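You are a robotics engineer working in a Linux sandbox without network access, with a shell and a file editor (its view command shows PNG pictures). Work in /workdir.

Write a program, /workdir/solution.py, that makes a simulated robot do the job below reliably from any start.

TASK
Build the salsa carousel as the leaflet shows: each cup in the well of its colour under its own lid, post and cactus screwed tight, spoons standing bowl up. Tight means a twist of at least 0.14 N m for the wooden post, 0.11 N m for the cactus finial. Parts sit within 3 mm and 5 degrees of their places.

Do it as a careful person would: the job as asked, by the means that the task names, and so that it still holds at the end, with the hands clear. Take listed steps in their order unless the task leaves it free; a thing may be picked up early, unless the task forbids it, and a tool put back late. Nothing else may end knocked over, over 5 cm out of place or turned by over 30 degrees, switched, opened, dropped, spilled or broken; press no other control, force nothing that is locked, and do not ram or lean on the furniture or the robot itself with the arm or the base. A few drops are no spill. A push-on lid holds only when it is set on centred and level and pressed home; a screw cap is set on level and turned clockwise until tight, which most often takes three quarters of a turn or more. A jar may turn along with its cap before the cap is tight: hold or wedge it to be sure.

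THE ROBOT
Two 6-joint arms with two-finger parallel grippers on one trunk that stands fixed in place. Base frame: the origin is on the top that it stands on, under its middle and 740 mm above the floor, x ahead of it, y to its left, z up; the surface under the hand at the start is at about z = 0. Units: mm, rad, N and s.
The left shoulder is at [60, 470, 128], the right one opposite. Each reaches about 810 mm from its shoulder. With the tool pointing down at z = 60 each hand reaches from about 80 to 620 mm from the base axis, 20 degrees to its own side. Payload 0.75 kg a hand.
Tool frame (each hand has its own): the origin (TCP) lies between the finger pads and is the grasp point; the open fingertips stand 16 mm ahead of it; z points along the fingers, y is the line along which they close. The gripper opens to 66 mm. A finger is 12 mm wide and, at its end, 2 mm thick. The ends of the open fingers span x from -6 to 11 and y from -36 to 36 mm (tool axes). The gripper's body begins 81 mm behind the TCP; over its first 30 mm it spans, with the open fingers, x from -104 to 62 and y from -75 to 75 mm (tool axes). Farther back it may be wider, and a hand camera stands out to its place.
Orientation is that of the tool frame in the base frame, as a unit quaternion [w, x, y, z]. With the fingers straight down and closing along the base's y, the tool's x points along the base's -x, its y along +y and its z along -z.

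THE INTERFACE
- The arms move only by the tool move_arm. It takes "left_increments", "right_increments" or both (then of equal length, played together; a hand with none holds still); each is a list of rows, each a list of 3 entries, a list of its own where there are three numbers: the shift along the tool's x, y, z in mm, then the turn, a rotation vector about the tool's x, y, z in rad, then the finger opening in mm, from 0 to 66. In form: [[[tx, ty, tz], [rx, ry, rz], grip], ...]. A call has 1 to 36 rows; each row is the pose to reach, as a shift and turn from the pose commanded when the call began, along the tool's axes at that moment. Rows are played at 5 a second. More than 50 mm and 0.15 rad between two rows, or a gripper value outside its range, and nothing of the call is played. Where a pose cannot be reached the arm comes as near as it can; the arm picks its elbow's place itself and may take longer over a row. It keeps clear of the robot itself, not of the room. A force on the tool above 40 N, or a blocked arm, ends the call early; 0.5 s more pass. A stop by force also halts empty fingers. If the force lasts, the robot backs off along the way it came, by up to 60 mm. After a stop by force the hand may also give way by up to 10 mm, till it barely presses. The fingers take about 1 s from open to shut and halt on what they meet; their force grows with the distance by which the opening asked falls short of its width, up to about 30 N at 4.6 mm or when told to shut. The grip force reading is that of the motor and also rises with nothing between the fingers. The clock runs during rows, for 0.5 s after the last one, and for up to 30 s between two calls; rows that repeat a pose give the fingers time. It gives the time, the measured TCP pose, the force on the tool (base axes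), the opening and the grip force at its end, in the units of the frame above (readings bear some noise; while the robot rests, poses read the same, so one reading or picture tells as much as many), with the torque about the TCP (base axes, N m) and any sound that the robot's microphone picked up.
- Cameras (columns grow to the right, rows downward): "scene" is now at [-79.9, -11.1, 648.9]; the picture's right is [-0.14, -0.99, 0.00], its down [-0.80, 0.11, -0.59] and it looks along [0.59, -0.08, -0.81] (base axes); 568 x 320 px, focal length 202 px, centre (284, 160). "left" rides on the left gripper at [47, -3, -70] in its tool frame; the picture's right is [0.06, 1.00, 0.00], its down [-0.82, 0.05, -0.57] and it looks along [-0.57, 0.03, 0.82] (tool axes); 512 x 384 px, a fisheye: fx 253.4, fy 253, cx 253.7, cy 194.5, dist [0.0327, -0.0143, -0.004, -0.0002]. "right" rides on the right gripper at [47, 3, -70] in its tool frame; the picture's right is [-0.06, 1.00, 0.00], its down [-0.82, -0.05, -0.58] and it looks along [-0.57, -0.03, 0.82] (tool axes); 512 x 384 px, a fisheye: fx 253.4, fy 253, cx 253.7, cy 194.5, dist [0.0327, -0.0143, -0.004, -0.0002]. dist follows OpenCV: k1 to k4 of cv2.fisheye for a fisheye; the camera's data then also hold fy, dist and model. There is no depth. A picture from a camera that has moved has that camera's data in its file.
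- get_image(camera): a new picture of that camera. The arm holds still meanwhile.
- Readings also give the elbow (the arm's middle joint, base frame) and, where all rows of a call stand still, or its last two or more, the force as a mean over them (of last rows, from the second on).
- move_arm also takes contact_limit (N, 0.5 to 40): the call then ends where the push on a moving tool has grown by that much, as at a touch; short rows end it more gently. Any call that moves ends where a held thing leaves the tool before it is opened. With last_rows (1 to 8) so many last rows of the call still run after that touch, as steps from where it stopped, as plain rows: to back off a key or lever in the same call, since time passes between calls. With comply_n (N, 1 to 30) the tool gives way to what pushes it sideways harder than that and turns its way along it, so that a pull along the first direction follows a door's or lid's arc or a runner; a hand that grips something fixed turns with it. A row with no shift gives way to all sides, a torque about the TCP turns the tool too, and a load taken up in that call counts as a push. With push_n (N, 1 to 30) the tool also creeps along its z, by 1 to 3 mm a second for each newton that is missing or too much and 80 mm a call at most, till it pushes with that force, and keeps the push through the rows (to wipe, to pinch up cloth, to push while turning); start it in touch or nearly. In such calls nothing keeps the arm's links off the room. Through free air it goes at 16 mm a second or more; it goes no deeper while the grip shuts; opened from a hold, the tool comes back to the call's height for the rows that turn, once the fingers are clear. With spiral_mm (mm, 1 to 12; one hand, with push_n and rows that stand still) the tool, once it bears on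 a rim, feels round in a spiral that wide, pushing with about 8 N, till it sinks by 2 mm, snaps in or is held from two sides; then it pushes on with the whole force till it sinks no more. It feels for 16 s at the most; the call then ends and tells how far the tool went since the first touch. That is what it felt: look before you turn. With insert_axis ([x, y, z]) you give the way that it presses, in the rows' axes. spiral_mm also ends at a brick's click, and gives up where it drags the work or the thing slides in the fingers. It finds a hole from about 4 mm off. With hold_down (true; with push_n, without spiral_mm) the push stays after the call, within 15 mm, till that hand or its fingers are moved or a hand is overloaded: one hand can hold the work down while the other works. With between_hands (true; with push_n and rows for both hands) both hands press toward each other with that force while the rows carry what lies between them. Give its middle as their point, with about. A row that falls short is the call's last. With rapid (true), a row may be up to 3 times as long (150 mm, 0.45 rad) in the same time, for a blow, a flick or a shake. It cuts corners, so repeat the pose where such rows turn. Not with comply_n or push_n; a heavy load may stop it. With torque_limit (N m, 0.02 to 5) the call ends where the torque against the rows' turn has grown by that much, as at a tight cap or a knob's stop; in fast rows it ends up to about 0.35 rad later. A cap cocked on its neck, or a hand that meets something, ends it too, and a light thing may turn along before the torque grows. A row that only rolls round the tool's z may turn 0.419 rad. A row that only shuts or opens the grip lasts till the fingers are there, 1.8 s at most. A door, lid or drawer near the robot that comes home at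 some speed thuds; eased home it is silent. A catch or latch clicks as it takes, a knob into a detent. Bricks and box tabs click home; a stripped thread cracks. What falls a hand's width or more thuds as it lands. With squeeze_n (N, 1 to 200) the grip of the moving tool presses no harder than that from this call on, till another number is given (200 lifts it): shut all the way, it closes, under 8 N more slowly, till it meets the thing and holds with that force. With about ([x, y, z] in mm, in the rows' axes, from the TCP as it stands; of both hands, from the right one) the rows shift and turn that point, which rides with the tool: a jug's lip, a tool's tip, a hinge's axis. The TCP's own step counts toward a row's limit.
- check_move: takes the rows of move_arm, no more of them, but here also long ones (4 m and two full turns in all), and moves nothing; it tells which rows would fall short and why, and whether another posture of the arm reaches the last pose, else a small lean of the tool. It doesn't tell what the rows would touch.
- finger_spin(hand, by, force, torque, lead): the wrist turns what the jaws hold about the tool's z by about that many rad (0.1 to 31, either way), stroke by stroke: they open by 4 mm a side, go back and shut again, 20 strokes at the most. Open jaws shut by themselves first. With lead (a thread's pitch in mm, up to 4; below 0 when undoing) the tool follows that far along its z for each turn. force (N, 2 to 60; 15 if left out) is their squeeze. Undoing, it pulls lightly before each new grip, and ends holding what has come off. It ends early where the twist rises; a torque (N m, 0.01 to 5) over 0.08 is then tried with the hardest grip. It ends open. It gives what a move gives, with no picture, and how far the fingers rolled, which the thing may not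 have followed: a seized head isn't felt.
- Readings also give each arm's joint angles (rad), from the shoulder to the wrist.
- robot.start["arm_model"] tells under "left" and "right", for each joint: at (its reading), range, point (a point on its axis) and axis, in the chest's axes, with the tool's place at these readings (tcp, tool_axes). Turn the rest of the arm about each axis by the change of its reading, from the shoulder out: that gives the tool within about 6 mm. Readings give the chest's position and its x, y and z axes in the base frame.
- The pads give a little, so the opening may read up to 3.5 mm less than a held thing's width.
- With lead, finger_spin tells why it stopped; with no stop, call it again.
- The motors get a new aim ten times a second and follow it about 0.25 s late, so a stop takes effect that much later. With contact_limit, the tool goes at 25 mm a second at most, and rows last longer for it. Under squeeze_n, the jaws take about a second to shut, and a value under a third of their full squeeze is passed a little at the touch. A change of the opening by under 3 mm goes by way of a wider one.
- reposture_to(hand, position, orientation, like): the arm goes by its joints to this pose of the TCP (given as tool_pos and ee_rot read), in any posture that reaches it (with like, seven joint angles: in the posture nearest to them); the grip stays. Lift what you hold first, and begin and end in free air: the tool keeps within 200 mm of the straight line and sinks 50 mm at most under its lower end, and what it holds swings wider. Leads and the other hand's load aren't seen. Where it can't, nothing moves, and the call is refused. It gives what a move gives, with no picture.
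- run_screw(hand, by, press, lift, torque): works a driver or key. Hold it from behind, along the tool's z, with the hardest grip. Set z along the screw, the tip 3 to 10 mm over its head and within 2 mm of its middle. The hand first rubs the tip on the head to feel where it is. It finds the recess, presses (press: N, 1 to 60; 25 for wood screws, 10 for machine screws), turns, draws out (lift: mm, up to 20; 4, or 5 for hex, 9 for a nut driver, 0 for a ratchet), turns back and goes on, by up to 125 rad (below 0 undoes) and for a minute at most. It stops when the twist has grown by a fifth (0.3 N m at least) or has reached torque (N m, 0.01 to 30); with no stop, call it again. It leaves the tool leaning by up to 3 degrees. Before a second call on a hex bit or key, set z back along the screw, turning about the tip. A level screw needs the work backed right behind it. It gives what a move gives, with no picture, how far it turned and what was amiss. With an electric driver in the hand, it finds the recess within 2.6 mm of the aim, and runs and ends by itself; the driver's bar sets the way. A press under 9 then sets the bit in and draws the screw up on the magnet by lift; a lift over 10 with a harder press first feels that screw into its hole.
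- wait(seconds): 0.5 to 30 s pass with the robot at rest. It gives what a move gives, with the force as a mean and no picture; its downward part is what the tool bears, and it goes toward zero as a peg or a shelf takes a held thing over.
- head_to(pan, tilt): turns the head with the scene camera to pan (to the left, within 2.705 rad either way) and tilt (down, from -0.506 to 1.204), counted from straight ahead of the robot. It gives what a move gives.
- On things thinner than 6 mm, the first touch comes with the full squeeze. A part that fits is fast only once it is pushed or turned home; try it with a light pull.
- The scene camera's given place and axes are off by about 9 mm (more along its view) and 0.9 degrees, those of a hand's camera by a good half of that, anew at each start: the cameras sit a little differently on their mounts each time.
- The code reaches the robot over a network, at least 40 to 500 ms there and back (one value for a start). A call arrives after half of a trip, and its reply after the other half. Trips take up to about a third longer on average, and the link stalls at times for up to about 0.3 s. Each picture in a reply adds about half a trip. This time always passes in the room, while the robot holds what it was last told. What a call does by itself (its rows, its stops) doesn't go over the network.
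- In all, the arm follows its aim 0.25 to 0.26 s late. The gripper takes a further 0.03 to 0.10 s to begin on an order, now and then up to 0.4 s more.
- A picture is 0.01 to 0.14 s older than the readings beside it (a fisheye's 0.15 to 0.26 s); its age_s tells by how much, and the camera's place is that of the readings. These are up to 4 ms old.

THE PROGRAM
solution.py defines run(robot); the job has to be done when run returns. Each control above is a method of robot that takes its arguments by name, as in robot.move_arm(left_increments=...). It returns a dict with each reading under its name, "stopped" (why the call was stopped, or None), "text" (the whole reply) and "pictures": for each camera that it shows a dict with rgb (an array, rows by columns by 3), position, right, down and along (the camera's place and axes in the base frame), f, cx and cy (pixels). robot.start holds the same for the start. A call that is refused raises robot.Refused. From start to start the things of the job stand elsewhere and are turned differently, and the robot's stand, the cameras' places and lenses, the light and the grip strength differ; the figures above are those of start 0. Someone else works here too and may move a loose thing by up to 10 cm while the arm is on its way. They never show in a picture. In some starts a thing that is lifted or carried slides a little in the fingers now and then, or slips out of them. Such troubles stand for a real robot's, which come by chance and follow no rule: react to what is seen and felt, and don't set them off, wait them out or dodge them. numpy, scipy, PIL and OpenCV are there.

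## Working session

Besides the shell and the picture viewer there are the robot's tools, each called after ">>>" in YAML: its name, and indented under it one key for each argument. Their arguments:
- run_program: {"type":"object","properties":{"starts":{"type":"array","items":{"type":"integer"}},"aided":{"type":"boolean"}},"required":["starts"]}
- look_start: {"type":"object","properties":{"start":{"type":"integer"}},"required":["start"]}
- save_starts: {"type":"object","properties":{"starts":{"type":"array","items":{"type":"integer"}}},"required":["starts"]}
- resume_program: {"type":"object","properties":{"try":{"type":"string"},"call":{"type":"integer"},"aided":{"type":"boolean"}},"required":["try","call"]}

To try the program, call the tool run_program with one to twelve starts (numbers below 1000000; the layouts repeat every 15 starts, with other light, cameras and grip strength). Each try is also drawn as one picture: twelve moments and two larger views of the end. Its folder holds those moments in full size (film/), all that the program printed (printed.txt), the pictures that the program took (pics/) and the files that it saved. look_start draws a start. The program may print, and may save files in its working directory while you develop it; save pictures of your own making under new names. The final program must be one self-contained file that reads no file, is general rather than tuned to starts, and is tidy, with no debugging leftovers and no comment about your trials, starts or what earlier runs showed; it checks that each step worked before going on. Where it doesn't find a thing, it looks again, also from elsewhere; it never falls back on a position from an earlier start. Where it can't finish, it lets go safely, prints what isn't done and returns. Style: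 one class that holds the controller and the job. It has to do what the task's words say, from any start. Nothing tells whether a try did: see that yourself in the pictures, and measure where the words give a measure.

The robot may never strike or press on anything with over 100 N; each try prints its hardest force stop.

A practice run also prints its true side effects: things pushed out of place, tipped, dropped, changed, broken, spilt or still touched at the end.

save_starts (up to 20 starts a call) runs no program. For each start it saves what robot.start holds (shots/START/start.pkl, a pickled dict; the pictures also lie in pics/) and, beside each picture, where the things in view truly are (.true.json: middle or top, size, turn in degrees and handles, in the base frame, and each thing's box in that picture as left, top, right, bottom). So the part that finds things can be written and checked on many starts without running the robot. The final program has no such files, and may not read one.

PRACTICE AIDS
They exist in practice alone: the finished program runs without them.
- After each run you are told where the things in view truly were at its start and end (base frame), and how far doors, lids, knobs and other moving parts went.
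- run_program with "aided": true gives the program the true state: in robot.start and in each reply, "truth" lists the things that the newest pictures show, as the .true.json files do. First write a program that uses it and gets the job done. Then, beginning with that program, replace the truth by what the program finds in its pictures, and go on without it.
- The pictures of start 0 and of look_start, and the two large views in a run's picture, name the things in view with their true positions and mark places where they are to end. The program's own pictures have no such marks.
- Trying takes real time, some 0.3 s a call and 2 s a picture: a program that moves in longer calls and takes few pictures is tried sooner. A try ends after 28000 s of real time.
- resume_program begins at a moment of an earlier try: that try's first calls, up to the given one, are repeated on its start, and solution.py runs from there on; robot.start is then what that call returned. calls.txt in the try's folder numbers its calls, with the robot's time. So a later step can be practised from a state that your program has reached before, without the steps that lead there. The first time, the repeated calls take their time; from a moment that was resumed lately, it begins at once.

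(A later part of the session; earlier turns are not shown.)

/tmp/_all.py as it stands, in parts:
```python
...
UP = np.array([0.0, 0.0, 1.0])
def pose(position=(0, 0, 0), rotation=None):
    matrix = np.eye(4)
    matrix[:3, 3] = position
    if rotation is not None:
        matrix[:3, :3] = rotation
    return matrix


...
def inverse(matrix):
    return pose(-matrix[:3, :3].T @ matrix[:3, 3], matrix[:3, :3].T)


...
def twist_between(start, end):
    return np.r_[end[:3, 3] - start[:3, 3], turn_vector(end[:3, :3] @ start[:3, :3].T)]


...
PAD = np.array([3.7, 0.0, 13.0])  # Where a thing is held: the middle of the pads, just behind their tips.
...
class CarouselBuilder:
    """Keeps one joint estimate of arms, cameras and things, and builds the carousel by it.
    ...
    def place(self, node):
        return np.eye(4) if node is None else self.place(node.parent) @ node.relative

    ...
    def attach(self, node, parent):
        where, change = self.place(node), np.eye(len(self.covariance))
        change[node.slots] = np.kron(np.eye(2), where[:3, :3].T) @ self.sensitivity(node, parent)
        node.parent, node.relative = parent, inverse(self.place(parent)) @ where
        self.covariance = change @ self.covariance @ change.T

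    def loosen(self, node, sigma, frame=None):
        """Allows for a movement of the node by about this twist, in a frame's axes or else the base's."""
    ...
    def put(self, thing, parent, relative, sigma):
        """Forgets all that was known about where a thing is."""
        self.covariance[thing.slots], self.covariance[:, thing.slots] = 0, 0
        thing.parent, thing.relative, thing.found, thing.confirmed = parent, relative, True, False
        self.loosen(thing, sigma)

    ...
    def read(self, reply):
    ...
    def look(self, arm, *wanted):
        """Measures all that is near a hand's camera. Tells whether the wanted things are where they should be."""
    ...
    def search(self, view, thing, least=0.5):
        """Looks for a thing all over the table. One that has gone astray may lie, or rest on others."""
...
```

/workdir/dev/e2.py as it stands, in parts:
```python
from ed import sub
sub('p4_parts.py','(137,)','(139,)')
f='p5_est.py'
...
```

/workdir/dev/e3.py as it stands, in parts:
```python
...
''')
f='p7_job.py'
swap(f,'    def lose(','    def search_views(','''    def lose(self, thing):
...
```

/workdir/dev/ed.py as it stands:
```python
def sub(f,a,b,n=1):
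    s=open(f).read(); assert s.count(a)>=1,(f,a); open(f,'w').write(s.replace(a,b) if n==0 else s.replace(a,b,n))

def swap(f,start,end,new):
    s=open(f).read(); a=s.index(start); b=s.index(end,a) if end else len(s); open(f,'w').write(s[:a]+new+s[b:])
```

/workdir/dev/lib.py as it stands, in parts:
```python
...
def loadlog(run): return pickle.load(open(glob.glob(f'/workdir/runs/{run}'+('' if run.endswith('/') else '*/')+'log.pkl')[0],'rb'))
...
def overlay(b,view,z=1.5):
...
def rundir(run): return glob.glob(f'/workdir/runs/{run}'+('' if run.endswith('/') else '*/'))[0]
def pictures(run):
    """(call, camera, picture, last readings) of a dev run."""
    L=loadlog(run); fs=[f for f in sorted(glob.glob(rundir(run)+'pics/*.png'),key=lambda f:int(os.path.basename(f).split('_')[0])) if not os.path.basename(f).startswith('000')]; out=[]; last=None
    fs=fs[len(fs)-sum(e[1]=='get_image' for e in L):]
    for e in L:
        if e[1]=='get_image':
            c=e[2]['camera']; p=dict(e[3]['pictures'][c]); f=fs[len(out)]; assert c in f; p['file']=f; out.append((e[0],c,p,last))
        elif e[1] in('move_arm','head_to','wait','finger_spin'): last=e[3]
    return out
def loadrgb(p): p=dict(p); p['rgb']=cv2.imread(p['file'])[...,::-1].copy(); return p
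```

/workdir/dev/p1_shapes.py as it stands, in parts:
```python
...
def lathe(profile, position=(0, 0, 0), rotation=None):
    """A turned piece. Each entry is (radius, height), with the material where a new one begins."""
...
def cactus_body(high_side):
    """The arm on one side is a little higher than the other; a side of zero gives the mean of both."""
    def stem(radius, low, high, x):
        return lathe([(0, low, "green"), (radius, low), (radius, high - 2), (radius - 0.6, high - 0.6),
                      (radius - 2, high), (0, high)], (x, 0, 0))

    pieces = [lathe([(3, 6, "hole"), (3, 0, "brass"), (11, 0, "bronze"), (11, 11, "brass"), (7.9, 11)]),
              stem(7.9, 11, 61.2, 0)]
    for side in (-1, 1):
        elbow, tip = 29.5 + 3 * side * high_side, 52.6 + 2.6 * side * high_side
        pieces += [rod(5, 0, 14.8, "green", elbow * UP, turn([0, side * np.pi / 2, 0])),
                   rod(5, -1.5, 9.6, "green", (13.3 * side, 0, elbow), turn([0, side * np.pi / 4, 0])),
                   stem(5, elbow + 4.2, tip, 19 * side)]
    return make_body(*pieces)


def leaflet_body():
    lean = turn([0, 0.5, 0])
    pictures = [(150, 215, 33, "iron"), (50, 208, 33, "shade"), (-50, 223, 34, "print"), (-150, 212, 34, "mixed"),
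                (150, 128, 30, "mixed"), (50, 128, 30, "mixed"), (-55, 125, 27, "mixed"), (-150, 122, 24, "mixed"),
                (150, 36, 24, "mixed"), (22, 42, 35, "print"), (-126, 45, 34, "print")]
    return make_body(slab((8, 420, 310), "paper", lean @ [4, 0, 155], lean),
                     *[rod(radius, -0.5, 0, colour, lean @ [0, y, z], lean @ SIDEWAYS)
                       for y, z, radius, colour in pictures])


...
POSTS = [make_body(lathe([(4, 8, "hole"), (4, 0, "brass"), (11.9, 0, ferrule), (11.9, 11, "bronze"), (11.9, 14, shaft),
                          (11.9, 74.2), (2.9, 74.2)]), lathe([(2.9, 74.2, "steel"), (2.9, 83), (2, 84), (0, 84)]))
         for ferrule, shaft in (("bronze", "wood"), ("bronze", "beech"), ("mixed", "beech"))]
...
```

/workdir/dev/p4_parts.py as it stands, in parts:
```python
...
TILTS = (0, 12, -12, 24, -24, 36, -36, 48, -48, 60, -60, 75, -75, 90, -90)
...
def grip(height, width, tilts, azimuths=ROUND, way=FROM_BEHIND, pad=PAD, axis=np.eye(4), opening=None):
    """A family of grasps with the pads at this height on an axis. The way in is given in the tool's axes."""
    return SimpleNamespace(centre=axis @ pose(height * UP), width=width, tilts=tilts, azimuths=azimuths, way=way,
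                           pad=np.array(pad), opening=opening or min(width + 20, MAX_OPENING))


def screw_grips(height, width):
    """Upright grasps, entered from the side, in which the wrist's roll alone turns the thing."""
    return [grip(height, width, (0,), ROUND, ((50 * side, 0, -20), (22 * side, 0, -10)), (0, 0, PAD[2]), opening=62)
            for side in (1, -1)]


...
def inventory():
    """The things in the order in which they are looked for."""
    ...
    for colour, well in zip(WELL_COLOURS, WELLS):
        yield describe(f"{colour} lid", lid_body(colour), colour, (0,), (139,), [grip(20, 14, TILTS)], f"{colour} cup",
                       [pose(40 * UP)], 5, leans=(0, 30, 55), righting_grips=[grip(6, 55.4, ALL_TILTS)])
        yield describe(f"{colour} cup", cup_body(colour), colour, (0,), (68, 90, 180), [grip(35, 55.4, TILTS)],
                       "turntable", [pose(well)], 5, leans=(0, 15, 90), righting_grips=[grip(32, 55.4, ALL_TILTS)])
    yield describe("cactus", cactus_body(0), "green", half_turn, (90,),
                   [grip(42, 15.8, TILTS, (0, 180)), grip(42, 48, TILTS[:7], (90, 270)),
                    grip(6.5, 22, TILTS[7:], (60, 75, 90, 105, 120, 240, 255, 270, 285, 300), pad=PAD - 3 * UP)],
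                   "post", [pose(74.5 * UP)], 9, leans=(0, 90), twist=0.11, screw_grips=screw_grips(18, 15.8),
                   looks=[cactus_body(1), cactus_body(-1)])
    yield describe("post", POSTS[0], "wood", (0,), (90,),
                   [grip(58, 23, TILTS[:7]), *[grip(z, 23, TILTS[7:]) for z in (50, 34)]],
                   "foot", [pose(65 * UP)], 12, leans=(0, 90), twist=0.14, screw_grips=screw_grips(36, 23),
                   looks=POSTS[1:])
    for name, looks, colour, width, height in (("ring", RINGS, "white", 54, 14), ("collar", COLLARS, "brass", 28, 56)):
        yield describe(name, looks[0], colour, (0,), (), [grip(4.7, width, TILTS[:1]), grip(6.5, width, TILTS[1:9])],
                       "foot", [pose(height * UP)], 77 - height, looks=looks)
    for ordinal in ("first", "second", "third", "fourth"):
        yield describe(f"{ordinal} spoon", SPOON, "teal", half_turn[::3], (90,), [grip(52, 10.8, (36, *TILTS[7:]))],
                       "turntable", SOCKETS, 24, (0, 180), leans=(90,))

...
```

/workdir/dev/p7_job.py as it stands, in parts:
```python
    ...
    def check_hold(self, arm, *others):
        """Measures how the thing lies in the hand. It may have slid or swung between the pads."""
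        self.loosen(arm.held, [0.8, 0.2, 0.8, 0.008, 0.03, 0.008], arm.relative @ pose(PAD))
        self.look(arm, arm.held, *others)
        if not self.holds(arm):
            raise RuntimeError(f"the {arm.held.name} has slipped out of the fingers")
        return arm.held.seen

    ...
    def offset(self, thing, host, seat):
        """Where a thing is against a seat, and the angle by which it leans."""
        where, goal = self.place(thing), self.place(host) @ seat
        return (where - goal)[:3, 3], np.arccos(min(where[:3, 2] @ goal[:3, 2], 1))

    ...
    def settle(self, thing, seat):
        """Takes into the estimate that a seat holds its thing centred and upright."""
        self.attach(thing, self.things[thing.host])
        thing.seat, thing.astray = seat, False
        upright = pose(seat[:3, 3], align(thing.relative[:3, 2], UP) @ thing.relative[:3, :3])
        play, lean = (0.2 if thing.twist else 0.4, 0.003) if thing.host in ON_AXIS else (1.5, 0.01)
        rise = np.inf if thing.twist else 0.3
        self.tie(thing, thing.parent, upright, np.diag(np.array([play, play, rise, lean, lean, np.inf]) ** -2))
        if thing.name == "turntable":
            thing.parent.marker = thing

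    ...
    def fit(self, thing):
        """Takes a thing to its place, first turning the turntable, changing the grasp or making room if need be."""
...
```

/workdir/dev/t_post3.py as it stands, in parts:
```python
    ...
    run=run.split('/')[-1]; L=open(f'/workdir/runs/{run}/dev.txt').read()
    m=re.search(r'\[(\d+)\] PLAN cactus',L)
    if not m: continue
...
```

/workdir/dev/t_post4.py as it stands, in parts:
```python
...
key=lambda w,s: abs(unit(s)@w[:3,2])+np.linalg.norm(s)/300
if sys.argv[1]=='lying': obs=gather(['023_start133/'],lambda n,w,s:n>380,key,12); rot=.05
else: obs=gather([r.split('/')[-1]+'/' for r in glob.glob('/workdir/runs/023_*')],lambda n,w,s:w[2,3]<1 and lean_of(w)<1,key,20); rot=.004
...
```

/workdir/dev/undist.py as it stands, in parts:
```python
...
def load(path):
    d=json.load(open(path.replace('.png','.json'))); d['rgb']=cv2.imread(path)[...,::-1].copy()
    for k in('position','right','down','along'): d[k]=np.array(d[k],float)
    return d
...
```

View /tmp/a.png

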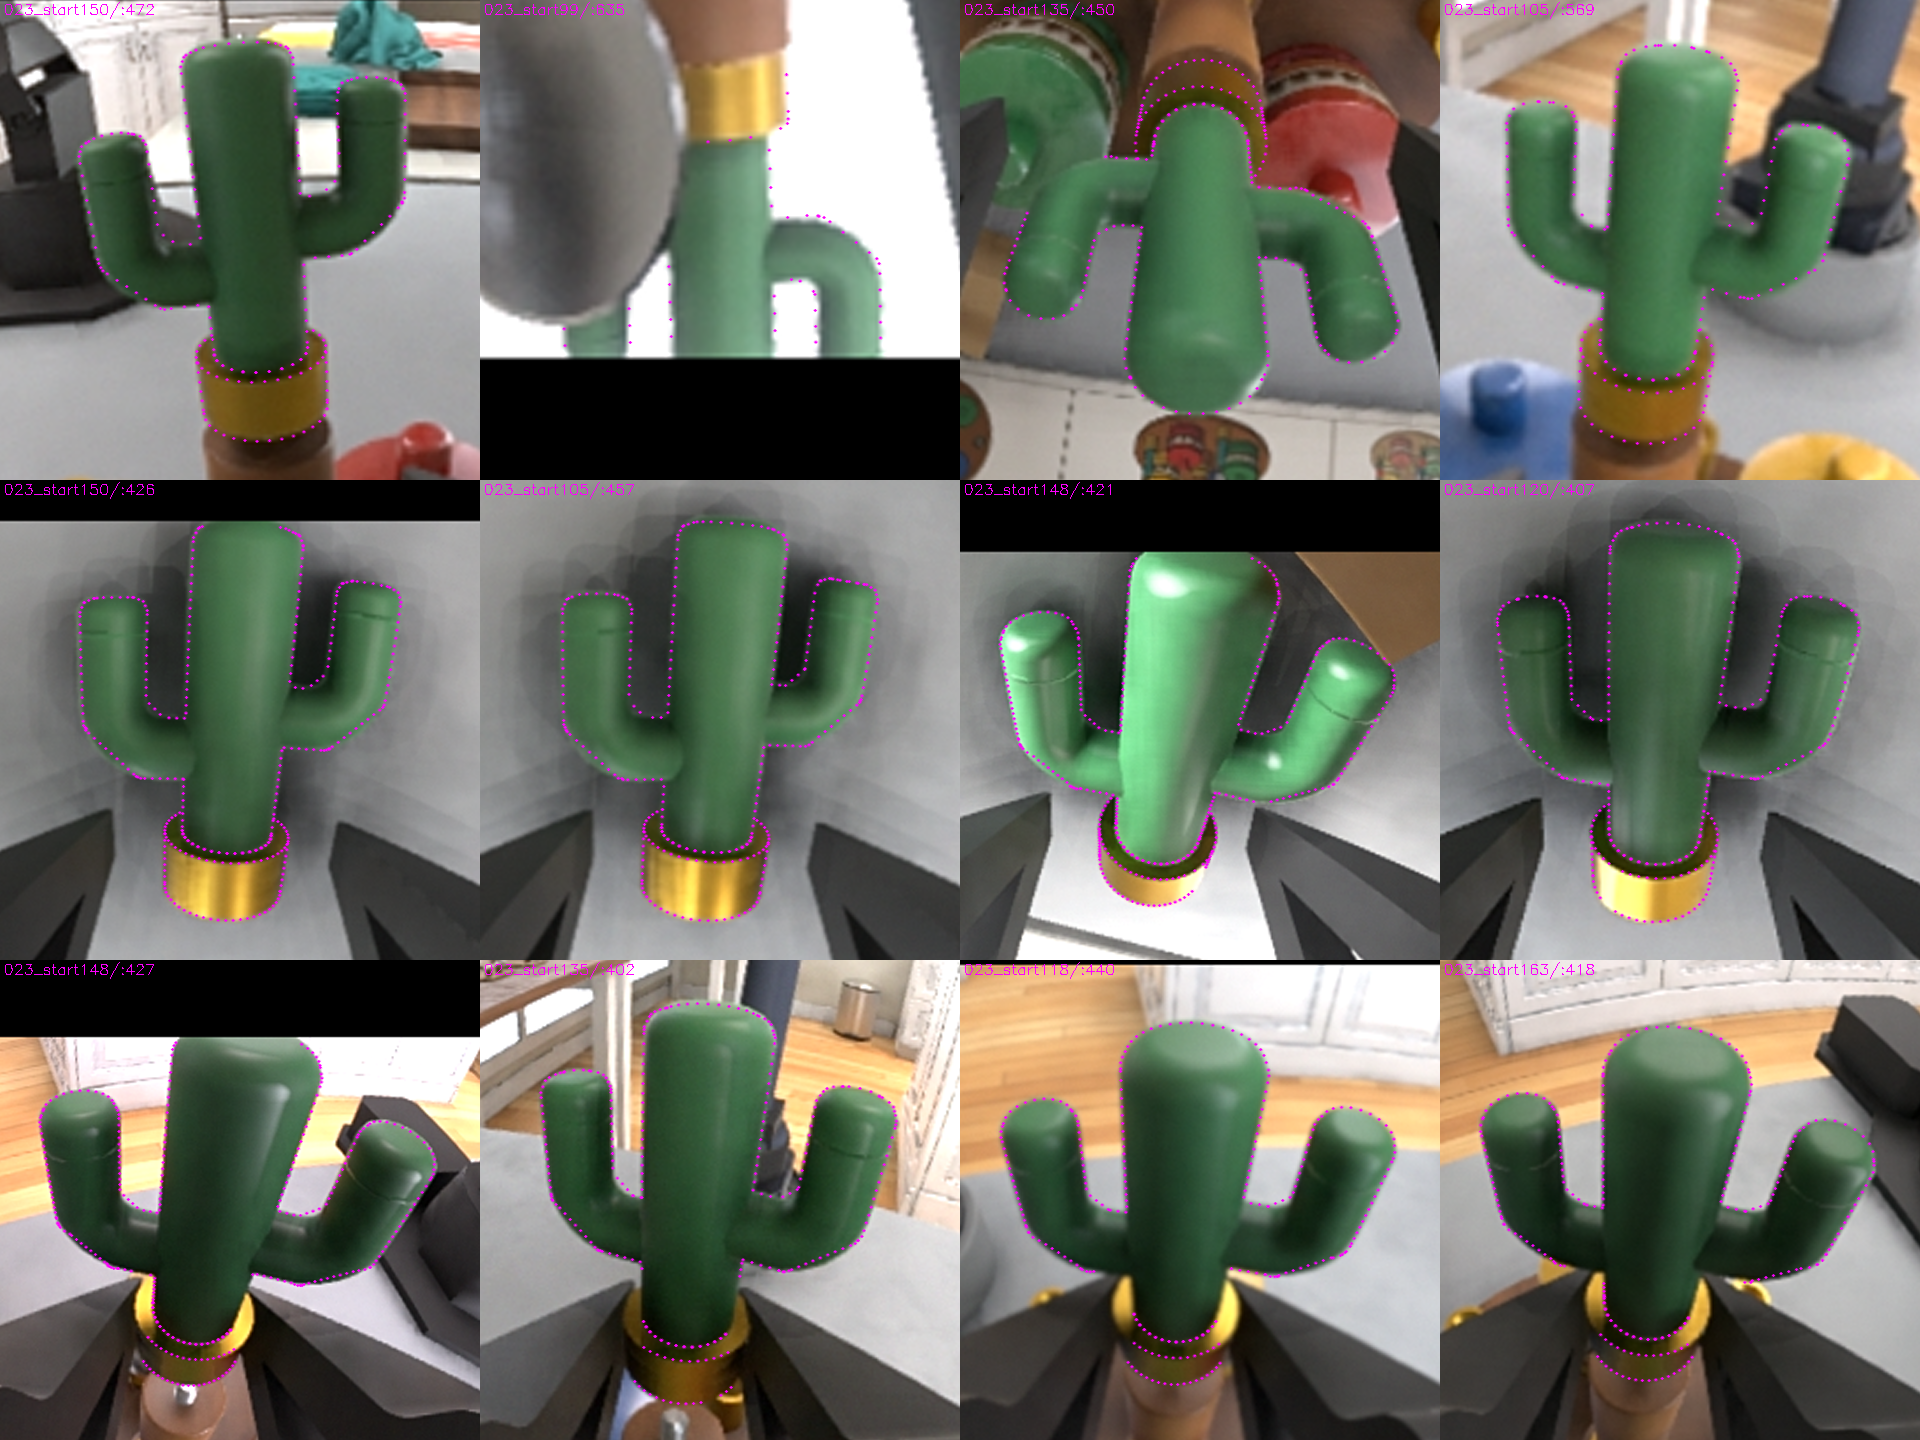

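```bash
cd /workdir/dev; cat > _e.py <<'E'
from ed import *
sub('p1_shapes.py','(11.9, 74.2), (2.9, 74.2)]), lathe([(2.9, 74.2, "steel")','(11.9, 74.5), (2.9, 74.5)]), lathe([(2.9, 74.5, "steel")')
sub('p1_shapes.py','''(11, 0, "bronze"), (11, 11, "brass"), (7.9, 11)]),
              stem(7.9, 11, 61.2, 0)]''','''(10.9, 0, "bronze"), (10.9, 11.4, "brass"), (7.8, 11.4)]),
              stem(7.8, 11.4, 61.4, 0)]''')
sub('p4_parts.py','"post", [pose(74.5 * UP)], 9,','"post", [pose(75 * UP)], 9,')
sub('p4_parts.py','[grip(58, 23, TILTS[:7]), *[grip(z, 23, TILTS[7:]) for z in (50, 34)]]','[grip(58, 24, TILTS[:7]), *[grip(z, 24, TILTS[7:]) for z in (50, 34)]]')
sub('p4_parts.py','screw_grips(36, 23)','screw_grips(36, 24)')
sub('p7_job.py','rise = np.inf if thing.twist else 0.3','rise = np.inf if thing.twist and not thing.tight else 0.3')
E
python3 _e.py
cat > t_re3.py <<'E'
from lib import *
import re,ast
np.set_printoptions(precision=1,suppress=True,floatmode='fixed')
name=sys.argv[1]; V=len(sys.argv)>2 and sys.argv[2]=='v'
for run in sys.argv[2+V:]:
    run='023_start'+run+'/'; D=rundir(run); T=open(D+'dev.txt').read()
    m=re.search(r'\[(\d+)\] PLAN '+name,T)
    if not m: continue
    n0=int(m[1]); P={n:p for n,c,p,l in pictures(run)}; R={e[0]:e[3] for e in loadlog(run) if e[1]=='move_arm'}; H={e[0]:e[3]['held'] for e in loadlog(run) if e[1]=='play'}
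    b=CarouselBuilder.__new__(CarouselBuilder); b.__dict__.update(pickle.load(open(D+f'ck_{n0:04d}.pkl','rb')))
    fresh={d['name']:d for d in inventory()}
    for k,t in b.things.items():
        if t.seat is not None: t.seat=min(fresh[k]['seats'],key=lambda x:abs(x-t.seat).sum())
        t.__dict__.update(fresh[k])
    th=b.things[name]; host=b.things[th.host]; seat=th.seats[0]; out=[]
    if name=='cactus': b.put(host,host.parent,host.seat,[.15,.15,.3,.002,.002,.1]); host.confirmed=True
    notes=[]; acc=b.accept
    def accept(node,camera,fit,floor):
        m=twist_between(b.place(node),fit.pose); acc(node,camera,fit,floor)
        if node.name in('post','cactus'): notes.append(f'{node.name}:{fit.share:.2f}/{np.linalg.norm(m[:3]):.1f}/{np.linalg.norm(m[3:5])*57:.1f}')
    b.accept=accept; done=False
    for l in T.split('\n'):
        if not l.startswith('['): continue
        n=int(l[1:l.index(']')]); w=l.split()
        if n<=n0: continue
        if w[1]=='play':
            arm=b.arms['lr'.index(w[2])]
            if H[n] and not arm.held:
                b.attach(th,arm); arm.held=th; arm.family=SimpleNamespace(width=10); b.loosen(th,[1,1,.5,.02,.03,.02],arm.relative@pose(PAD)); b.loosen(arm,[.3,.3,1,.003,.003,.001])
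            if arm.held and not H[n]:
                near=np.linalg.norm(b.offset(th,host,seat)[0])<25; b.attach(th,host if near else None); b.loosen(th,[1,1,2.5,.02,.02,.02]); arm.held=None; done=near
            pre=b.offset(th,host,seat)[0]; b.read(R[n])
        elif w[1]=='look':
            arm=b.arms[w[2]=='right']; wanted=[b.things[x] for x in ast.literal_eval(l[l.index(' [')+1:l.index('] ',l.index(' ['))+1])]
            b.robot=SimpleNamespace(get_image=lambda camera:{'pictures':{camera:loadrgb(P[n])}}); notes.clear()
            b.check_hold(arm,*wanted[1:]) if arm.held else b.look(arm,*wanted)
            if V: print(n,notes,th.seen,(inverse(arm.relative)@b.place(th))[:3,3],np.degrees((inverse(arm.relative)@b.place(th))[:2,2])); cv2.imwrite(f'/tmp/o{n}.png',overlay(b,arm.view)[...,::-1])
            if done: out.append(f'after {b.offset(th,host,seat)[0]}'); break
        elif w[1]=='LOWERED':
            o=b.offset(th,host,seat)[0]; a=np.cross(arm.relative[:3,1],UP); y=arm.relative[:3,1]
            if abs(o[2])<25: out.append(f'({pre@a:.1f},{pre@y:.1f})>({o@a:.1f},{o@y:.1f}) {o[2]:.1f}')
            if hasattr(b,'after_bump'): b.after_bump(arm,o-pre)
        elif 'left the tool' in l: break
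    print(run[9:],' | '.join(out),flush=True)
E
(timeout 250 python3 t_re3.py post 98 99 102 103 105 118 120 133 135 148 150 163 > /tmp/p.txt 2>&1 &) ; timeout 250 python3 t_re3.py cactus 98 99 102 103 120 135 148 150 163; echo; cat /tmp/p.txt
```

```text
98/ (0.6,-0.1)>(0.8,-0.2) 5.9 | after [ 0.1 -0.2  5.7]
99/ (1.3,0.2)>(1.6,0.3) 6.0 | after [ 0.7 -0.8  5.9]
102/ (-1.0,-0.5)>(0.2,0.4) 8.3 | (-0.3,0.0)>(-0.2,-0.3) 5.9 | after [-0.3  0.1  5.7]
103/ (0.7,0.4)>(1.0,-0.4) 8.8 | (0.8,-0.4)>(0.9,-0.8) 8.8 | (3.3,-0.1)>(2.3,-0.0) 8.9 | (1.0,0.0)>(1.1,-0.3) 8.7 | (-1.1,0.1)>(-1.4,0.2) 5.9 | after [-0.8  0.2  5.3]
120/ (-0.6,0.1)>(-0.7,-0.0) 5.6 | after [-0.3 -0.1  5.2]
135/ (0.9,0.2)>(1.0,-0.3) 9.0 | (0.9,0.2)>(0.7,-0.6) 8.9 | (2.6,-1.0)>(2.7,-1.1) 8.7 | (0.7,0.5)>(0.5,-0.5) 8.7 | (-1.1,-0.3)>(-1.1,0.0) 5.8 | after [-0.7 -0.5  5.1]
148/ (0.7,-0.8)>(0.5,-0.6) 7.8 | (-0.3,-0.2)>(0.3,-0.7) 8.5 | (1.9,0.0)>(1.9,-0.7) 8.6 | (-0.5,0.2)>(-0.7,0.1) 5.8 | after [-0.1 -0.2  5.5]
150/ (-0.1,0.6)>(-0.1,0.6) 5.9 | after [ 0.4 -0.2  5.7]
163/ (0.5,-0.4)>(1.3,-1.0) 8.6 | (1.1,-0.7)>(1.4,-0.8) 7.4 | (3.3,-0.2)>(3.1,0.0) 8.5 | (1.3,-0.6)>(0.3,-0.4) 8.7 | (-1.2,0.3)>(-1.3,0.3) 5.7 | after [-0.5  0.1  5.0]

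98/ (-0.0,0.1)>(0.9,-0.0) 5.1 | after [-0.1 -0.2  5.8]
99/ (1.4,-0.3)>(0.9,-0.3) 4.9 | after [-0.2 -0.2  5.6]
102/ (-0.7,0.2)>(-1.4,0.6) 4.8 | after [ 0.3 -1.1  6.0]
103/ (-1.2,0.6)>(-0.3,0.5) 4.3 | after [0.1 0.3 6.2]
105/ (-0.6,-0.4)>(-0.0,-0.4) 4.6 | after [-0.5 -0.0  6.0]
118/ (-1.1,0.1)>(1.4,0.2) 3.3 | after [ 0.1 -0.1  6.2]
120/ (-0.5,-0.4)>(1.6,-0.2) 3.4 | after [-0.1 -0.3  5.1]
133/ (0.6,0.9)>(7.9,0.4) 10.9 | (-2.3,-0.1)>(3.9,-0.2) 12.3 | (3.7,-0.6)>(10.8,-0.5) 7.8 | (0.4,-0.3)>(7.9,-0.4) 9.2 | (1.1,0.5)>(5.6,0.5) 10.1 | after [ 0.3 -0.7 14.1]
135/ (-1.0,-0.1)>(-0.3,-0.1) 5.2 | after [-0.0  0.4  6.1]
148/ (-0.3,0.9)>(1.2,0.6) 4.1 | after [ 0.2 -0.3  6.0]
150/ (-1.0,0.4)>(0.5,0.3) 4.6 | after [0.2 0.1 6.0]
163/ (-0.1,0.3)>(-1.4,0.2) 5.2 | after [-0.1  0.6  6.5]
```

```bash
cd /workdir/dev; wc -l p*.py; cat ed.py; cat build.py
```

```text
    85 p0_geom.py
   116 p1_shapes.py
   381 p2_vision.py
   173 p3_kin.py
   105 p4_parts.py
   342 p5_est.py
   202 p6_move.py
   697 p7_job.py
  2101 total
def sub(f,a,b,n=1):
    s=open(f).read(); assert s.count(a)>=1,(f,a); open(f,'w').write(s.replace(a,b) if n==0 else s.replace(a,b,n))

def swap(f,start,end,new):
    s=open(f).read(); a=s.index(start); b=s.index(end,a) if end else len(s); open(f,'w').write(s[:a]+new+s[b:])
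import glob,sys,os
d=os.path.dirname(os.path.abspath(__file__))
src=''.join(open(f).read() for f in sorted(glob.glob(d+'/p[0-9]_*.py')))
if len(sys.argv)>1 and sys.argv[1]!='final':
    resume=None
    if len(sys.argv)>2: resume=glob.glob(f'/workdir/runs/{sys.argv[2]}*/ck_{int(sys.argv[3]):04d}.pkl')[0]
    src+=open(d+'/devwrap.py').read()+f'RESUME = {resume!r}\n'+open(f'{d}/{sys.argv[1]}.py').read()
compile(src,'solution.py','exec'); open('/workdir/solution.py','w').write(src); print(len(src.split('\n')),'lines')
```

```bash
cd /workdir/dev; cat p7_job.py | head -420
```

```text
    # ----- Knowing where things are

    def middle(self, thing):
        return apply(self.place(thing), thing.body.middle)

    def doubt(self, thing):
        thing.marker.confirmed, thing.astray = False, True

    def lose(self, thing):
        if not thing.marker.confirmed:
            thing.refuted.append(self.place(thing))
        self.doubt(thing)
        thing.found, thing.seat, thing.tight = False, None, False

    def spot(self, arm, thing):
        """Looks for a thing at its known place. Tells whether it shows, or None if it is hidden.

        What fails to show twice in a row is lost, and is looked for wherever else the hand's camera sees.
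        If what carries it does not show either, it is that which has been moved.
        """
        if self.look(arm, thing.marker) or thing.marker.seen is None:
            return thing.marker.seen
        root = self.lineage(thing)[-1]
        lost = root if thing in (root, root.marker) or self.observe(arm.view, root.marker, [5]) is False else thing
        if self.captive(lost):
            return None
        if lost.marker.confirmed or not lost.astray:
            self.doubt(lost)
            return False
        self.lose(lost)
        if self.search(arm.view, lost) and not self.observe(arm.view, lost.marker):
            self.lose(lost)
        return lost.found

    def visit(self, thing):
        """Has a close look at a thing, and more if it is hidden or turns out to be elsewhere."""
        sightings = []
        for attempt in range(4):
            point = self.middle(thing)
            arm = self.hover(point, 150, attempt > 0 or thing in self.spoons)
            if arm is None:
                break
            sightings.append(self.spot(arm, thing))
            if sightings[-1] and np.linalg.norm(self.middle(thing) - point) < 20 + 30 * (not thing.astray):
                return True
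            if not all(link.found for link in self.lineage(thing)):
                return False
        if thing.seat is None or False in sightings:
            self.lose(thing)
        return False

    def search_views(self, last):
        """Pictures of the table: by hand where a thing was last, by the head, and by hand all over."""
        grid = sorted((np.array([x, y, 0]) for x in (120, 300, 480) for y in range(-500, 501, 200)),
                      key=lambda point: np.linalg.norm(point - last))
        for number, point in enumerate([last * [1, 1, 0], *grid]):
            arm = self.hover(point, 210)
            if arm:
                yield self.photograph(arm)
            for pan, tilt in HEAD_ANGLES if number == 0 else ():
                self.park()
                self.read(self.robot.head_to(pan=pan, tilt=tilt))
                yield self.photograph()

    def study(self, thing, point):
        """Looks at a point from several sides for a stray thing that may lean on others in any way."""
        views, point = [], np.array([*point[:2], 50])
        for _ in range(3 if thing.astray and thing.pitches else 0):
            arm = self.hover(point, 150, True, [view.pose[:3, 3] for view in views])
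            if arm:
                self.look(arm)
                views.append(arm.view)
        where = explain(views, self.scene([thing]), thing.body, point, self.dice) if views else None
        if where is None:
            return False
        self.put(thing, None, where, [4, 4, 4, 0.1, 0.1, 0.1])
        thing.confirmed = True
        return self.visit(thing)

    def find(self, thing):
        last = self.middle(thing)
        for number, view in enumerate(self.search_views(last)):
            glimpses = [self.middle(thing)] if self.search(view, thing, 0.35) else []
            if glimpses and self.visit(thing):
                return
            if any(self.study(thing, point) for point in glimpses + [last] * (number == 0)):
                return
        thing.refuted.clear()
        raise RuntimeError(f"the {thing.name} cannot be found")

    def tour(self):
        """Has a close look at every thing that is not known for sure, which also teaches how the arms err."""
        for thing in self.things.values():
            unsure = thing.found and not thing.marker.confirmed and thing.name != "leaflet"
            if unsure and (thing.astray or not thing.parent):
                self.visit(thing)
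        for thing in self.things.values():
            if not thing.found:
                self.find(thing)

    def inspect(self):
        """Makes sure that the loose things on the turntable still sit in their places."""
        loose = [thing for thing in self.things.values() if thing.seat is not None and thing.host not in ON_AXIS]
        left = [thing for thing in loose if not any(other.parent is thing for other in loose)]
        while left:
            thing = left.pop()
            if self.visit(thing) and not self.sits(thing, thing.seat):
                thing.seat = None
            left = [other for other in left if not (other.seen and self.sits(other, other.seat))]
        self.unchecked = False

    # ----- Choosing grasps

    def best_grasp(self, thing, families, sequel, lift=30):
        """The arm and grasp that take a thing most easily, counting the cost of the sequel. None if none does.

        Round a thing that leans, grasps are turned a little toward the plumb one, in which the pads close level.
        """
        where, best, options = self.place(thing), SimpleNamespace(cost=np.inf), []
        solids = self.surroundings(self.lineage(thing) + self.touching(thing, where))
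        plumb, play = np.degrees(heading(where[2])), 8 * (np.hypot(*where[2, :2]) > 0.2)
        for family in families:
            for tilt, azimuth in product(family.tilts, family.azimuths):
                grasp = grasp_pose(family, azimuth + np.clip(wrap(plumb - azimuth, 180), -play, play), tilt)
                slant = lean_of(where @ grasp @ pose(rotation=DOWN))
                cost = max(slant, min(abs(tilt), 90)) / 15 + 10 * abs((where @ grasp)[2, 1])
                options += [(cost + self.dice.uniform(0, 1.5 * self.setbacks), arm, family, grasp)
                            for arm in self.arms if slant < 100]
        for cost, arm, family, grasp in sorted(options, key=lambda option: option[0]):
            if cost + 0.5 >= best.cost:
                break
            cost += self.posture_cost(arm, approach(where @ grasp, family.way, lift), family.opening, *solids)
            if cost < best.cost:
                cost += sequel(arm, family, grasp)
            if cost < best.cost:
                best = SimpleNamespace(cost=cost, arm=arm, family=family, grasp=grasp, thing=thing)
        return best if best.cost < np.inf else None

    def seating(self, thing, host, seat, slack=0):
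        """A function that tells, for a grasp, the cost and the best spin of the thing in this seat."""
        goals = {degrees: self.place(host) @ spin(degrees, apply(seat, thing.body.middle * UP)) @ seat
                 for degrees in (thing.spins if host else ROUND)}
        solids = self.surroundings(self.lineage(host) + self.touching(thing, goals[0]), [thing])
        entry, known = thing.entry if host else 0, {}

        def judge(arm, family, grasp):
            costs = []
            for degrees, goal in goals.items():
                tool = goal @ grasp
                key = arm.name, family.width, *(tool.round(2) + 0).flat
                if key not in known:
                    known[key] = self.posture_cost(arm, approach(tool, family.way, entry + 22), family.width + 10,
                                                   *solids, slack)
                costs.append((known[key], degrees))
            return min(costs)

        return judge

    def plan_transfer(self, thing, host, seat, families=()):
        judge = self.seating(thing, host, seat)
        return self.best_grasp(thing, families or thing.grips, lambda *grasp: judge(*grasp)[0])

    def plan_sweep(self, thing, families, motions):
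        """Plans a grasp with which the thing, and all on it, can be taken through these motions."""
        solids = self.surroundings([], self.riders(thing) + self.lineage(thing))

        def sequel(arm, family, grasp):
            tools = [motion @ self.place(thing) @ grasp for motion in (np.eye(4), *motions)]
            return self.posture_cost(arm, tools[:-1] + approach(tools[-1], family.way), family.opening, *solids)

        return self.best_grasp(thing, families, sequel, 0)

    # ----- Taking hold and letting go

    def reach_for(self, plan):
        """Brings the open fingers round a thing, looking on the way."""
        arm, thing, way = plan.arm, plan.thing, plan.family.way
        self.park(but=arm)
        planned = self.place(thing) @ plan.grasp
        self.travel(arm, self.joints_for(arm, planned @ pose(way[0])), plan.family.opening)
        sightings = []
        for number in range(5):
            trusting = self.setbacks > 1 and sightings[:2] == [True, True]
            sightings.append((self.look(arm, thing.marker) or None) if trusting else self.spot(arm, thing))
            target = self.place(thing) @ plan.grasp
            hidden = sightings == [None, None] and not self.captive(thing)
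            if False in sightings or hidden or strides(planned, target, np.repeat([15, 0.3], 3)) > 1:
                raise RuntimeError(f"the {thing.name} does not show where it was")
            arm.family = plan.family
            if number == 0:
                self.slide(arm, target @ pose(way[1]))
            elif strides(arm.relative, target, np.repeat([1.2 + 0.3 * number, 0.035], 3)) < 1:
                return
            else:
                self.home_in(arm, target, 1.1, 1.1)
        if strides(arm.relative, target, np.repeat([3, 0.06], 3)) > 1:
            raise RuntimeError(f"the fingers do not get round the {thing.name}")

    def close_on(self, plan):
        self.play(plan.arm, [], 0, rests=2)
        if not -7 < plan.arm.width - plan.family.width < 2.5:
            self.loosen(self.lineage(plan.thing)[-1] if self.captive(plan.thing) else plan.thing, 5 * ON_TABLE)
            plan.thing.turned &= plan.arm.width > 5
            raise RuntimeError(f"the fingers did not close on the {plan.thing.name}")

    def pick(self, plan):
        arm, thing = plan.arm, plan.thing
        self.reach_for(plan)
        self.close_on(plan)
        thing.origin, thing.goal, thing.seat = (thing.parent, thing.relative), None, None
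        thing.astray, thing.turned, thing.refuted = False, False, []
        self.attach(thing, arm)
        arm.held, arm.grasp = thing, plan.grasp
        self.loosen(thing, [1, 1, 0.5, 0.02, 0.03, 0.02], arm.relative @ pose(PAD))
        self.slide(arm, pose(30 * UP) @ arm.relative, step=6)
        self.loosen(arm, [0.3, 0.3, 1, 0.003, 0.003, 0.001])
        if self.check_hold(arm) is False and self.setbacks < 2:
            raise RuntimeError(f"the {thing.name} is not in the hand as it should be")

    def check_hold(self, arm, *others):
        """Measures how the thing lies in the hand. It may have slid or swung between the pads."""
        self.loosen(arm.held, [0.8, 0.2, 0.8, 0.008, 0.03, 0.008], arm.relative @ pose(PAD))
        self.look(arm, arm.held, *others)
        if not self.holds(arm):
            raise RuntimeError(f"the {arm.held.name} has slipped out of the fingers")
        return arm.held.seen

    def holds(self, arm):
        return arm.width > arm.family.width - 8

    def withdraw(self, arm):
        """Opens the fingers and takes them out the way they came, as far as the arm reaches."""
        family, arm.family = arm.family, None
        self.play(arm, [], max(family.width + 10, min(arm.opening, family.opening)), rests=3)
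        way = [arm.relative @ pose(step) for step in family.way[::-1]]
        self.slide(arm, *takewhile(lambda tool: solve_joints(arm.chain, tool, arm.error) is not None, way))

    def let_go(self, arm, host):
        thing = arm.held
        self.relax(arm)
        self.attach(thing, host)
        self.loosen(thing, [1, 1, 2.5, 0.02, 0.02, 0.02])
        arm.held = None
        self.withdraw(arm)

    # ----- Setting things in their places

    def over(self, arm, host, seat, height):
        """The tool pose that holds its thing this high above a seat."""
        return pose(height * UP) @ self.place(host) @ seat @ inverse(arm.held.relative)

    def offset(self, thing, host, seat):
        """Where a thing is against a seat, and the angle by which it leans."""
        where, goal = self.place(thing), self.place(host) @ seat
        return (where - goal)[:3, 3], np.arccos(min(where[:3, 2] @ goal[:3, 2], 1))

    def lower(self, arm, host, seat):
        """Lowers the held thing toward a seat till it bears on something. Gives the height left."""
        height = self.offset(arm.held, host, seat)[0][2]
        while True:
            height = max(height - 10, -2)
            self.slide(arm, self.over(arm, host, seat, height), step=3, free=False)
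            left = self.offset(arm.held, host, seat)[0][2]
            if left - height > 4.5 or height == -2:
                return left

    def caught(self, arm):
        """Tries by a light pull whether the held thing has taken hold on its thread."""
        before = arm.relative
        self.slide(arm, pose(12 * UP) @ before, step=4, free=False)
        arm.held.turned = arm.relative[2, 3] < before[2, 3] + 6
        return arm.held.turned

    def insert(self, arm, host, seat):
        """Lines the held thing up over a seat and lowers it in; if it catches, lines it up anew or a little aside.

        On a stud, in and not in differ by little, so the heights at which it came to rest are also compared.
        """
        thing, entry = arm.held, arm.held.entry if host else 0
        cost, degrees = self.seating(thing, host, seat, 2)(arm, arm.family, inverse(thing.relative))
        if cost == np.inf:
            raise RuntimeError(f"the {thing.name} has swung too far in the hand")
        seat = spin(degrees, apply(seat, thing.body.middle * UP)) @ seat
        thing.goal, marker = (host, seat), [] if host is None else [self.lineage(host)[-1].marker]
        self.travel(arm, self.joints_for(arm, self.over(arm, host, seat, entry + 22)))
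        heights = []
        for aside in (0, 0, 1.8, 0, -1.8, 0):
            self.check_hold(arm, *marker)
            if marker and marker[0].seen is False and thing.name != "turntable":
                self.doubt(self.lineage(host)[-1])
                raise RuntimeError(f"the {marker[0].name} is not where it was")
            aim = pose(aside * np.cross(arm.relative[:3, 1], UP) @ self.place(host)[:3, :3]) @ seat
            self.slide(arm, self.over(arm, host, aim, entry + 12), step=4)
            self.check_hold(arm)
            self.home_in(arm, self.over(arm, host, aim, entry + 3), 0.8, 2)
            heights.append(self.lower(arm, host, aim))
            limit = np.clip(max(heights) - 1.5, entry - (3.5 if len(heights) < 6 else 1.3), entry - 0.5)
            if heights[-1] < 2.5 or (thing.twist and host and (heights[-1] < limit or self.caught(arm))):
                return
            self.slide(arm, self.over(arm, host, seat, entry + 22), step=6)
        raise RuntimeError(f"the {thing.name} does not go into its place")

    def captive(self, thing):
        """Whether a thing is down on the spindle or turned onto its thread, so that it must not be pulled at."""
        if thing.host not in ON_AXIS:
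            return False
        shift, lean = self.offset(thing, self.things[thing.host], thing.seats[0])
        return np.hypot(*shift[:2]) < 8 and abs(shift[2]) < (15 if thing.turned and lean < 0.11 else 3.5)

    def sits(self, thing, seat):
        shift, lean = self.offset(thing, self.things[thing.host], seat)
        highest, steepest = (thing.entry + 1, 0.05) if thing.twist else (2.5, 0.075)
        widest = 5 if thing in self.spoons else 2.7  # This far down, a spoon can only be inside its socket.
        return self.captive(thing) or (np.hypot(*shift[:2]) < widest and -3 < shift[2] < highest and lean < steepest)

    def confirm(self, arm, thing, seat):
        self.loosen(self.things["foot"], 0.7 * ON_TABLE)
        self.loosen(self.things["turntable"], [0, 0, 0, 0, 0, 0.015])
        if not (self.spot(arm, thing) or self.captive(thing) or self.visit(thing)) or not self.sits(thing, seat):
            raise RuntimeError(f"the {thing.name} does not sit in its place")
        self.settle(thing, seat)

    def settle(self, thing, seat):
        """Takes into the estimate that a seat holds its thing centred and upright."""
        self.attach(thing, self.things[thing.host])
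        thing.seat, thing.astray = seat, False
        upright = pose(seat[:3, 3], align(thing.relative[:3, 2], UP) @ thing.relative[:3, :3])
        play, lean = (0.2 if thing.twist else 0.4, 0.003) if thing.host in ON_AXIS else (1.5, 0.01)
        rise = np.inf if thing.twist and not thing.tight else 0.3
        self.tie(thing, thing.parent, upright, np.diag(np.array([play, play, rise, lean, lean, np.inf]) ** -2))
        if thing.name == "turntable":
            thing.parent.marker = thing

    def put_back(self, arm):
        """Sets the held thing down where it was taken from."""
        host, relative = arm.held.origin
        seat = pose(relative[:3, 3], (relative @ arm.grasp @ arm.held.relative)[:3, :3])
        self.travel(arm, self.joints_for(arm, self.over(arm, host, seat, 36)))
        self.home_in(arm, self.over(arm, host, seat, 27), 0.8, 2)
        self.lower(arm, host, seat)
        self.let_go(arm, host)

    def free_spots(self, thing, for_both):
        """Roomy spots on the table: within easy reach of both arms, or else a short way from the thing."""
        foot = self.place(self.things["foot"])
        solids = make_solids([*self.scene([thing]), *self.stands(), (self.things["turntable"].body, foot)])
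        spots = np.array(list(product(range(140, 441, 20), range(-440, 441, 20), [8])), float)
        stretch = np.array([np.linalg.norm(spots - arm.chain.points[0], axis=1) for arm in self.arms])
        way = np.linalg.norm(spots - self.middle(thing), axis=1)
        strain = abs(stretch - 380).max(0) / 24 if for_both else abs(way - 220) / 40
        room = distances(solids, spots)
        merit = np.where(room > 38, np.minimum(room, thing.body.bound + 30) - strain, -np.inf)
        while merit.max() > -np.inf:
            spot = spots[merit.argmax()]
            merit[np.linalg.norm(spots - spot, axis=1) < 60] = -np.inf
            yield spot * [1, 1, 0]

    def grips_for_table(self, thing):
        return thing.righting_grips if thing.righting_grips and lean_of(self.place(thing)) > 60 else thing.grips

    def set_aside(self, thing, goal=None):
        """Puts a thing on a free spot, as upright as can be; if upright, then so that it can be taken on to a goal."""
        kept, where, families = (thing.parent, thing.relative), self.place(thing), self.grips_for_table(thing)
        if self.best_grasp(thing, families, lambda *_: 0) is None:
            return False
        now, twirl = lean_of(where), np.arctan2(*where[2, :2]) * (np.hypot(*where[2, :2]) > 0.2)
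        leans = [lean for lean in thing.leans if lean < max(now, thing.leans[0]) + 10]
        leans += [now] * int(now > leans[-1] + 10)
        for lean, spot in product(leans, islice(self.free_spots(thing, bool(goal)), 8)):
            seat = pose(spot) @ grounded(thing.body, turn([np.radians(lean), 0, 0]) @ turn_z(twirl))
            plan = self.plan_transfer(thing, None, seat, families) if now - lean < 125 else None
            if plan and goal and lean == 0:
                thing.parent, thing.relative = None, seat
                plan = self.plan_transfer(thing, *goal) and plan
                thing.parent, thing.relative = kept
            if plan:
                self.pick(plan)
                self.insert(plan.arm, None, seat)
                self.let_go(plan.arm, None)
                if 0 < lean < 60:
                    self.put(thing, None, pose(spot), [15, 15, 0.1, 0.001, 0.001, 0.01])
                self.spot(plan.arm, thing)
                return True
        return False

    def make_room(self, thing, seated_too=False):
        """Sets aside a neighbour that hinders the hand in taking a thing. Tells whether there was one."""
        def cost():
            plan = self.best_grasp(thing, self.grips_for_table(thing), lambda *_: 0)
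            return plan.cost if plan else np.inf

        gaps = {name: np.linalg.norm(self.middle(other) - self.middle(thing)) for name, other in self.things.items()
                if other.grips and other is not thing and not self.riders(other)
                and (other.parent is None or (seated_too and other.colour in WELL_COLOURS and not other.twist))}
        for other in [self.things[name] for name in sorted(gaps, key=gaps.get) if gaps[name] < 170]:
            before, other.found = cost(), False
            after, other.found = cost(), True
            if after <= before - 2.5 and self.set_aside(other):
                return True
        return False

    def shove(self, thing):
        """Pushes a thing out of a corner of the table with the shut fingers. Tells whether there was a way."""
        points, middle = apply(self.place(thing), thing.body.points), self.middle(thing)
        around, without = self.surroundings([thing]), self.surroundings([], [thing])
        best, low = (np.inf, None, None, None), max(middle[2] / 2, 6.5)
        for ahead in [level(np.radians(azimuth)) for azimuth in ROUND] if points[:, 2].min() < 10 else ():
            gaps = [distances(without[1], points + way * ahead).min() for way in range(0, 71, 10)]
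            if min(gaps) < min(gaps[0], 0) - 3 or gaps[-1] < gaps[0] + 10:
                continue
            start = pose(middle * [1, 1, 0] + (((points - middle) @ ahead).min() - 12) * ahead + low * UP)
            for arm, tilt, azimuth in product(self.arms, (0, 25, -25), ROUND[::3]):
                tool = start @ grasp_pose(grip(0, 0, ()), azimuth, tilt)
                way = [pose(shift) @ tool for shift in (70 * UP, 0 * UP, 40 * ahead, 80 * ahead, 70 * (ahead + UP))]
                cost = abs(tilt) / 15 - gaps[-1] / 5 + self.dice.uniform(0, self.setbacks)
                for tools, solids in ((way[:2], around), (way[1:], without)):
                    cost += self.posture_cost(arm, tools, 0, *solids) if cost < best[0] else 0
                if cost < best[0]:
                    best = cost, arm, way, ahead
```

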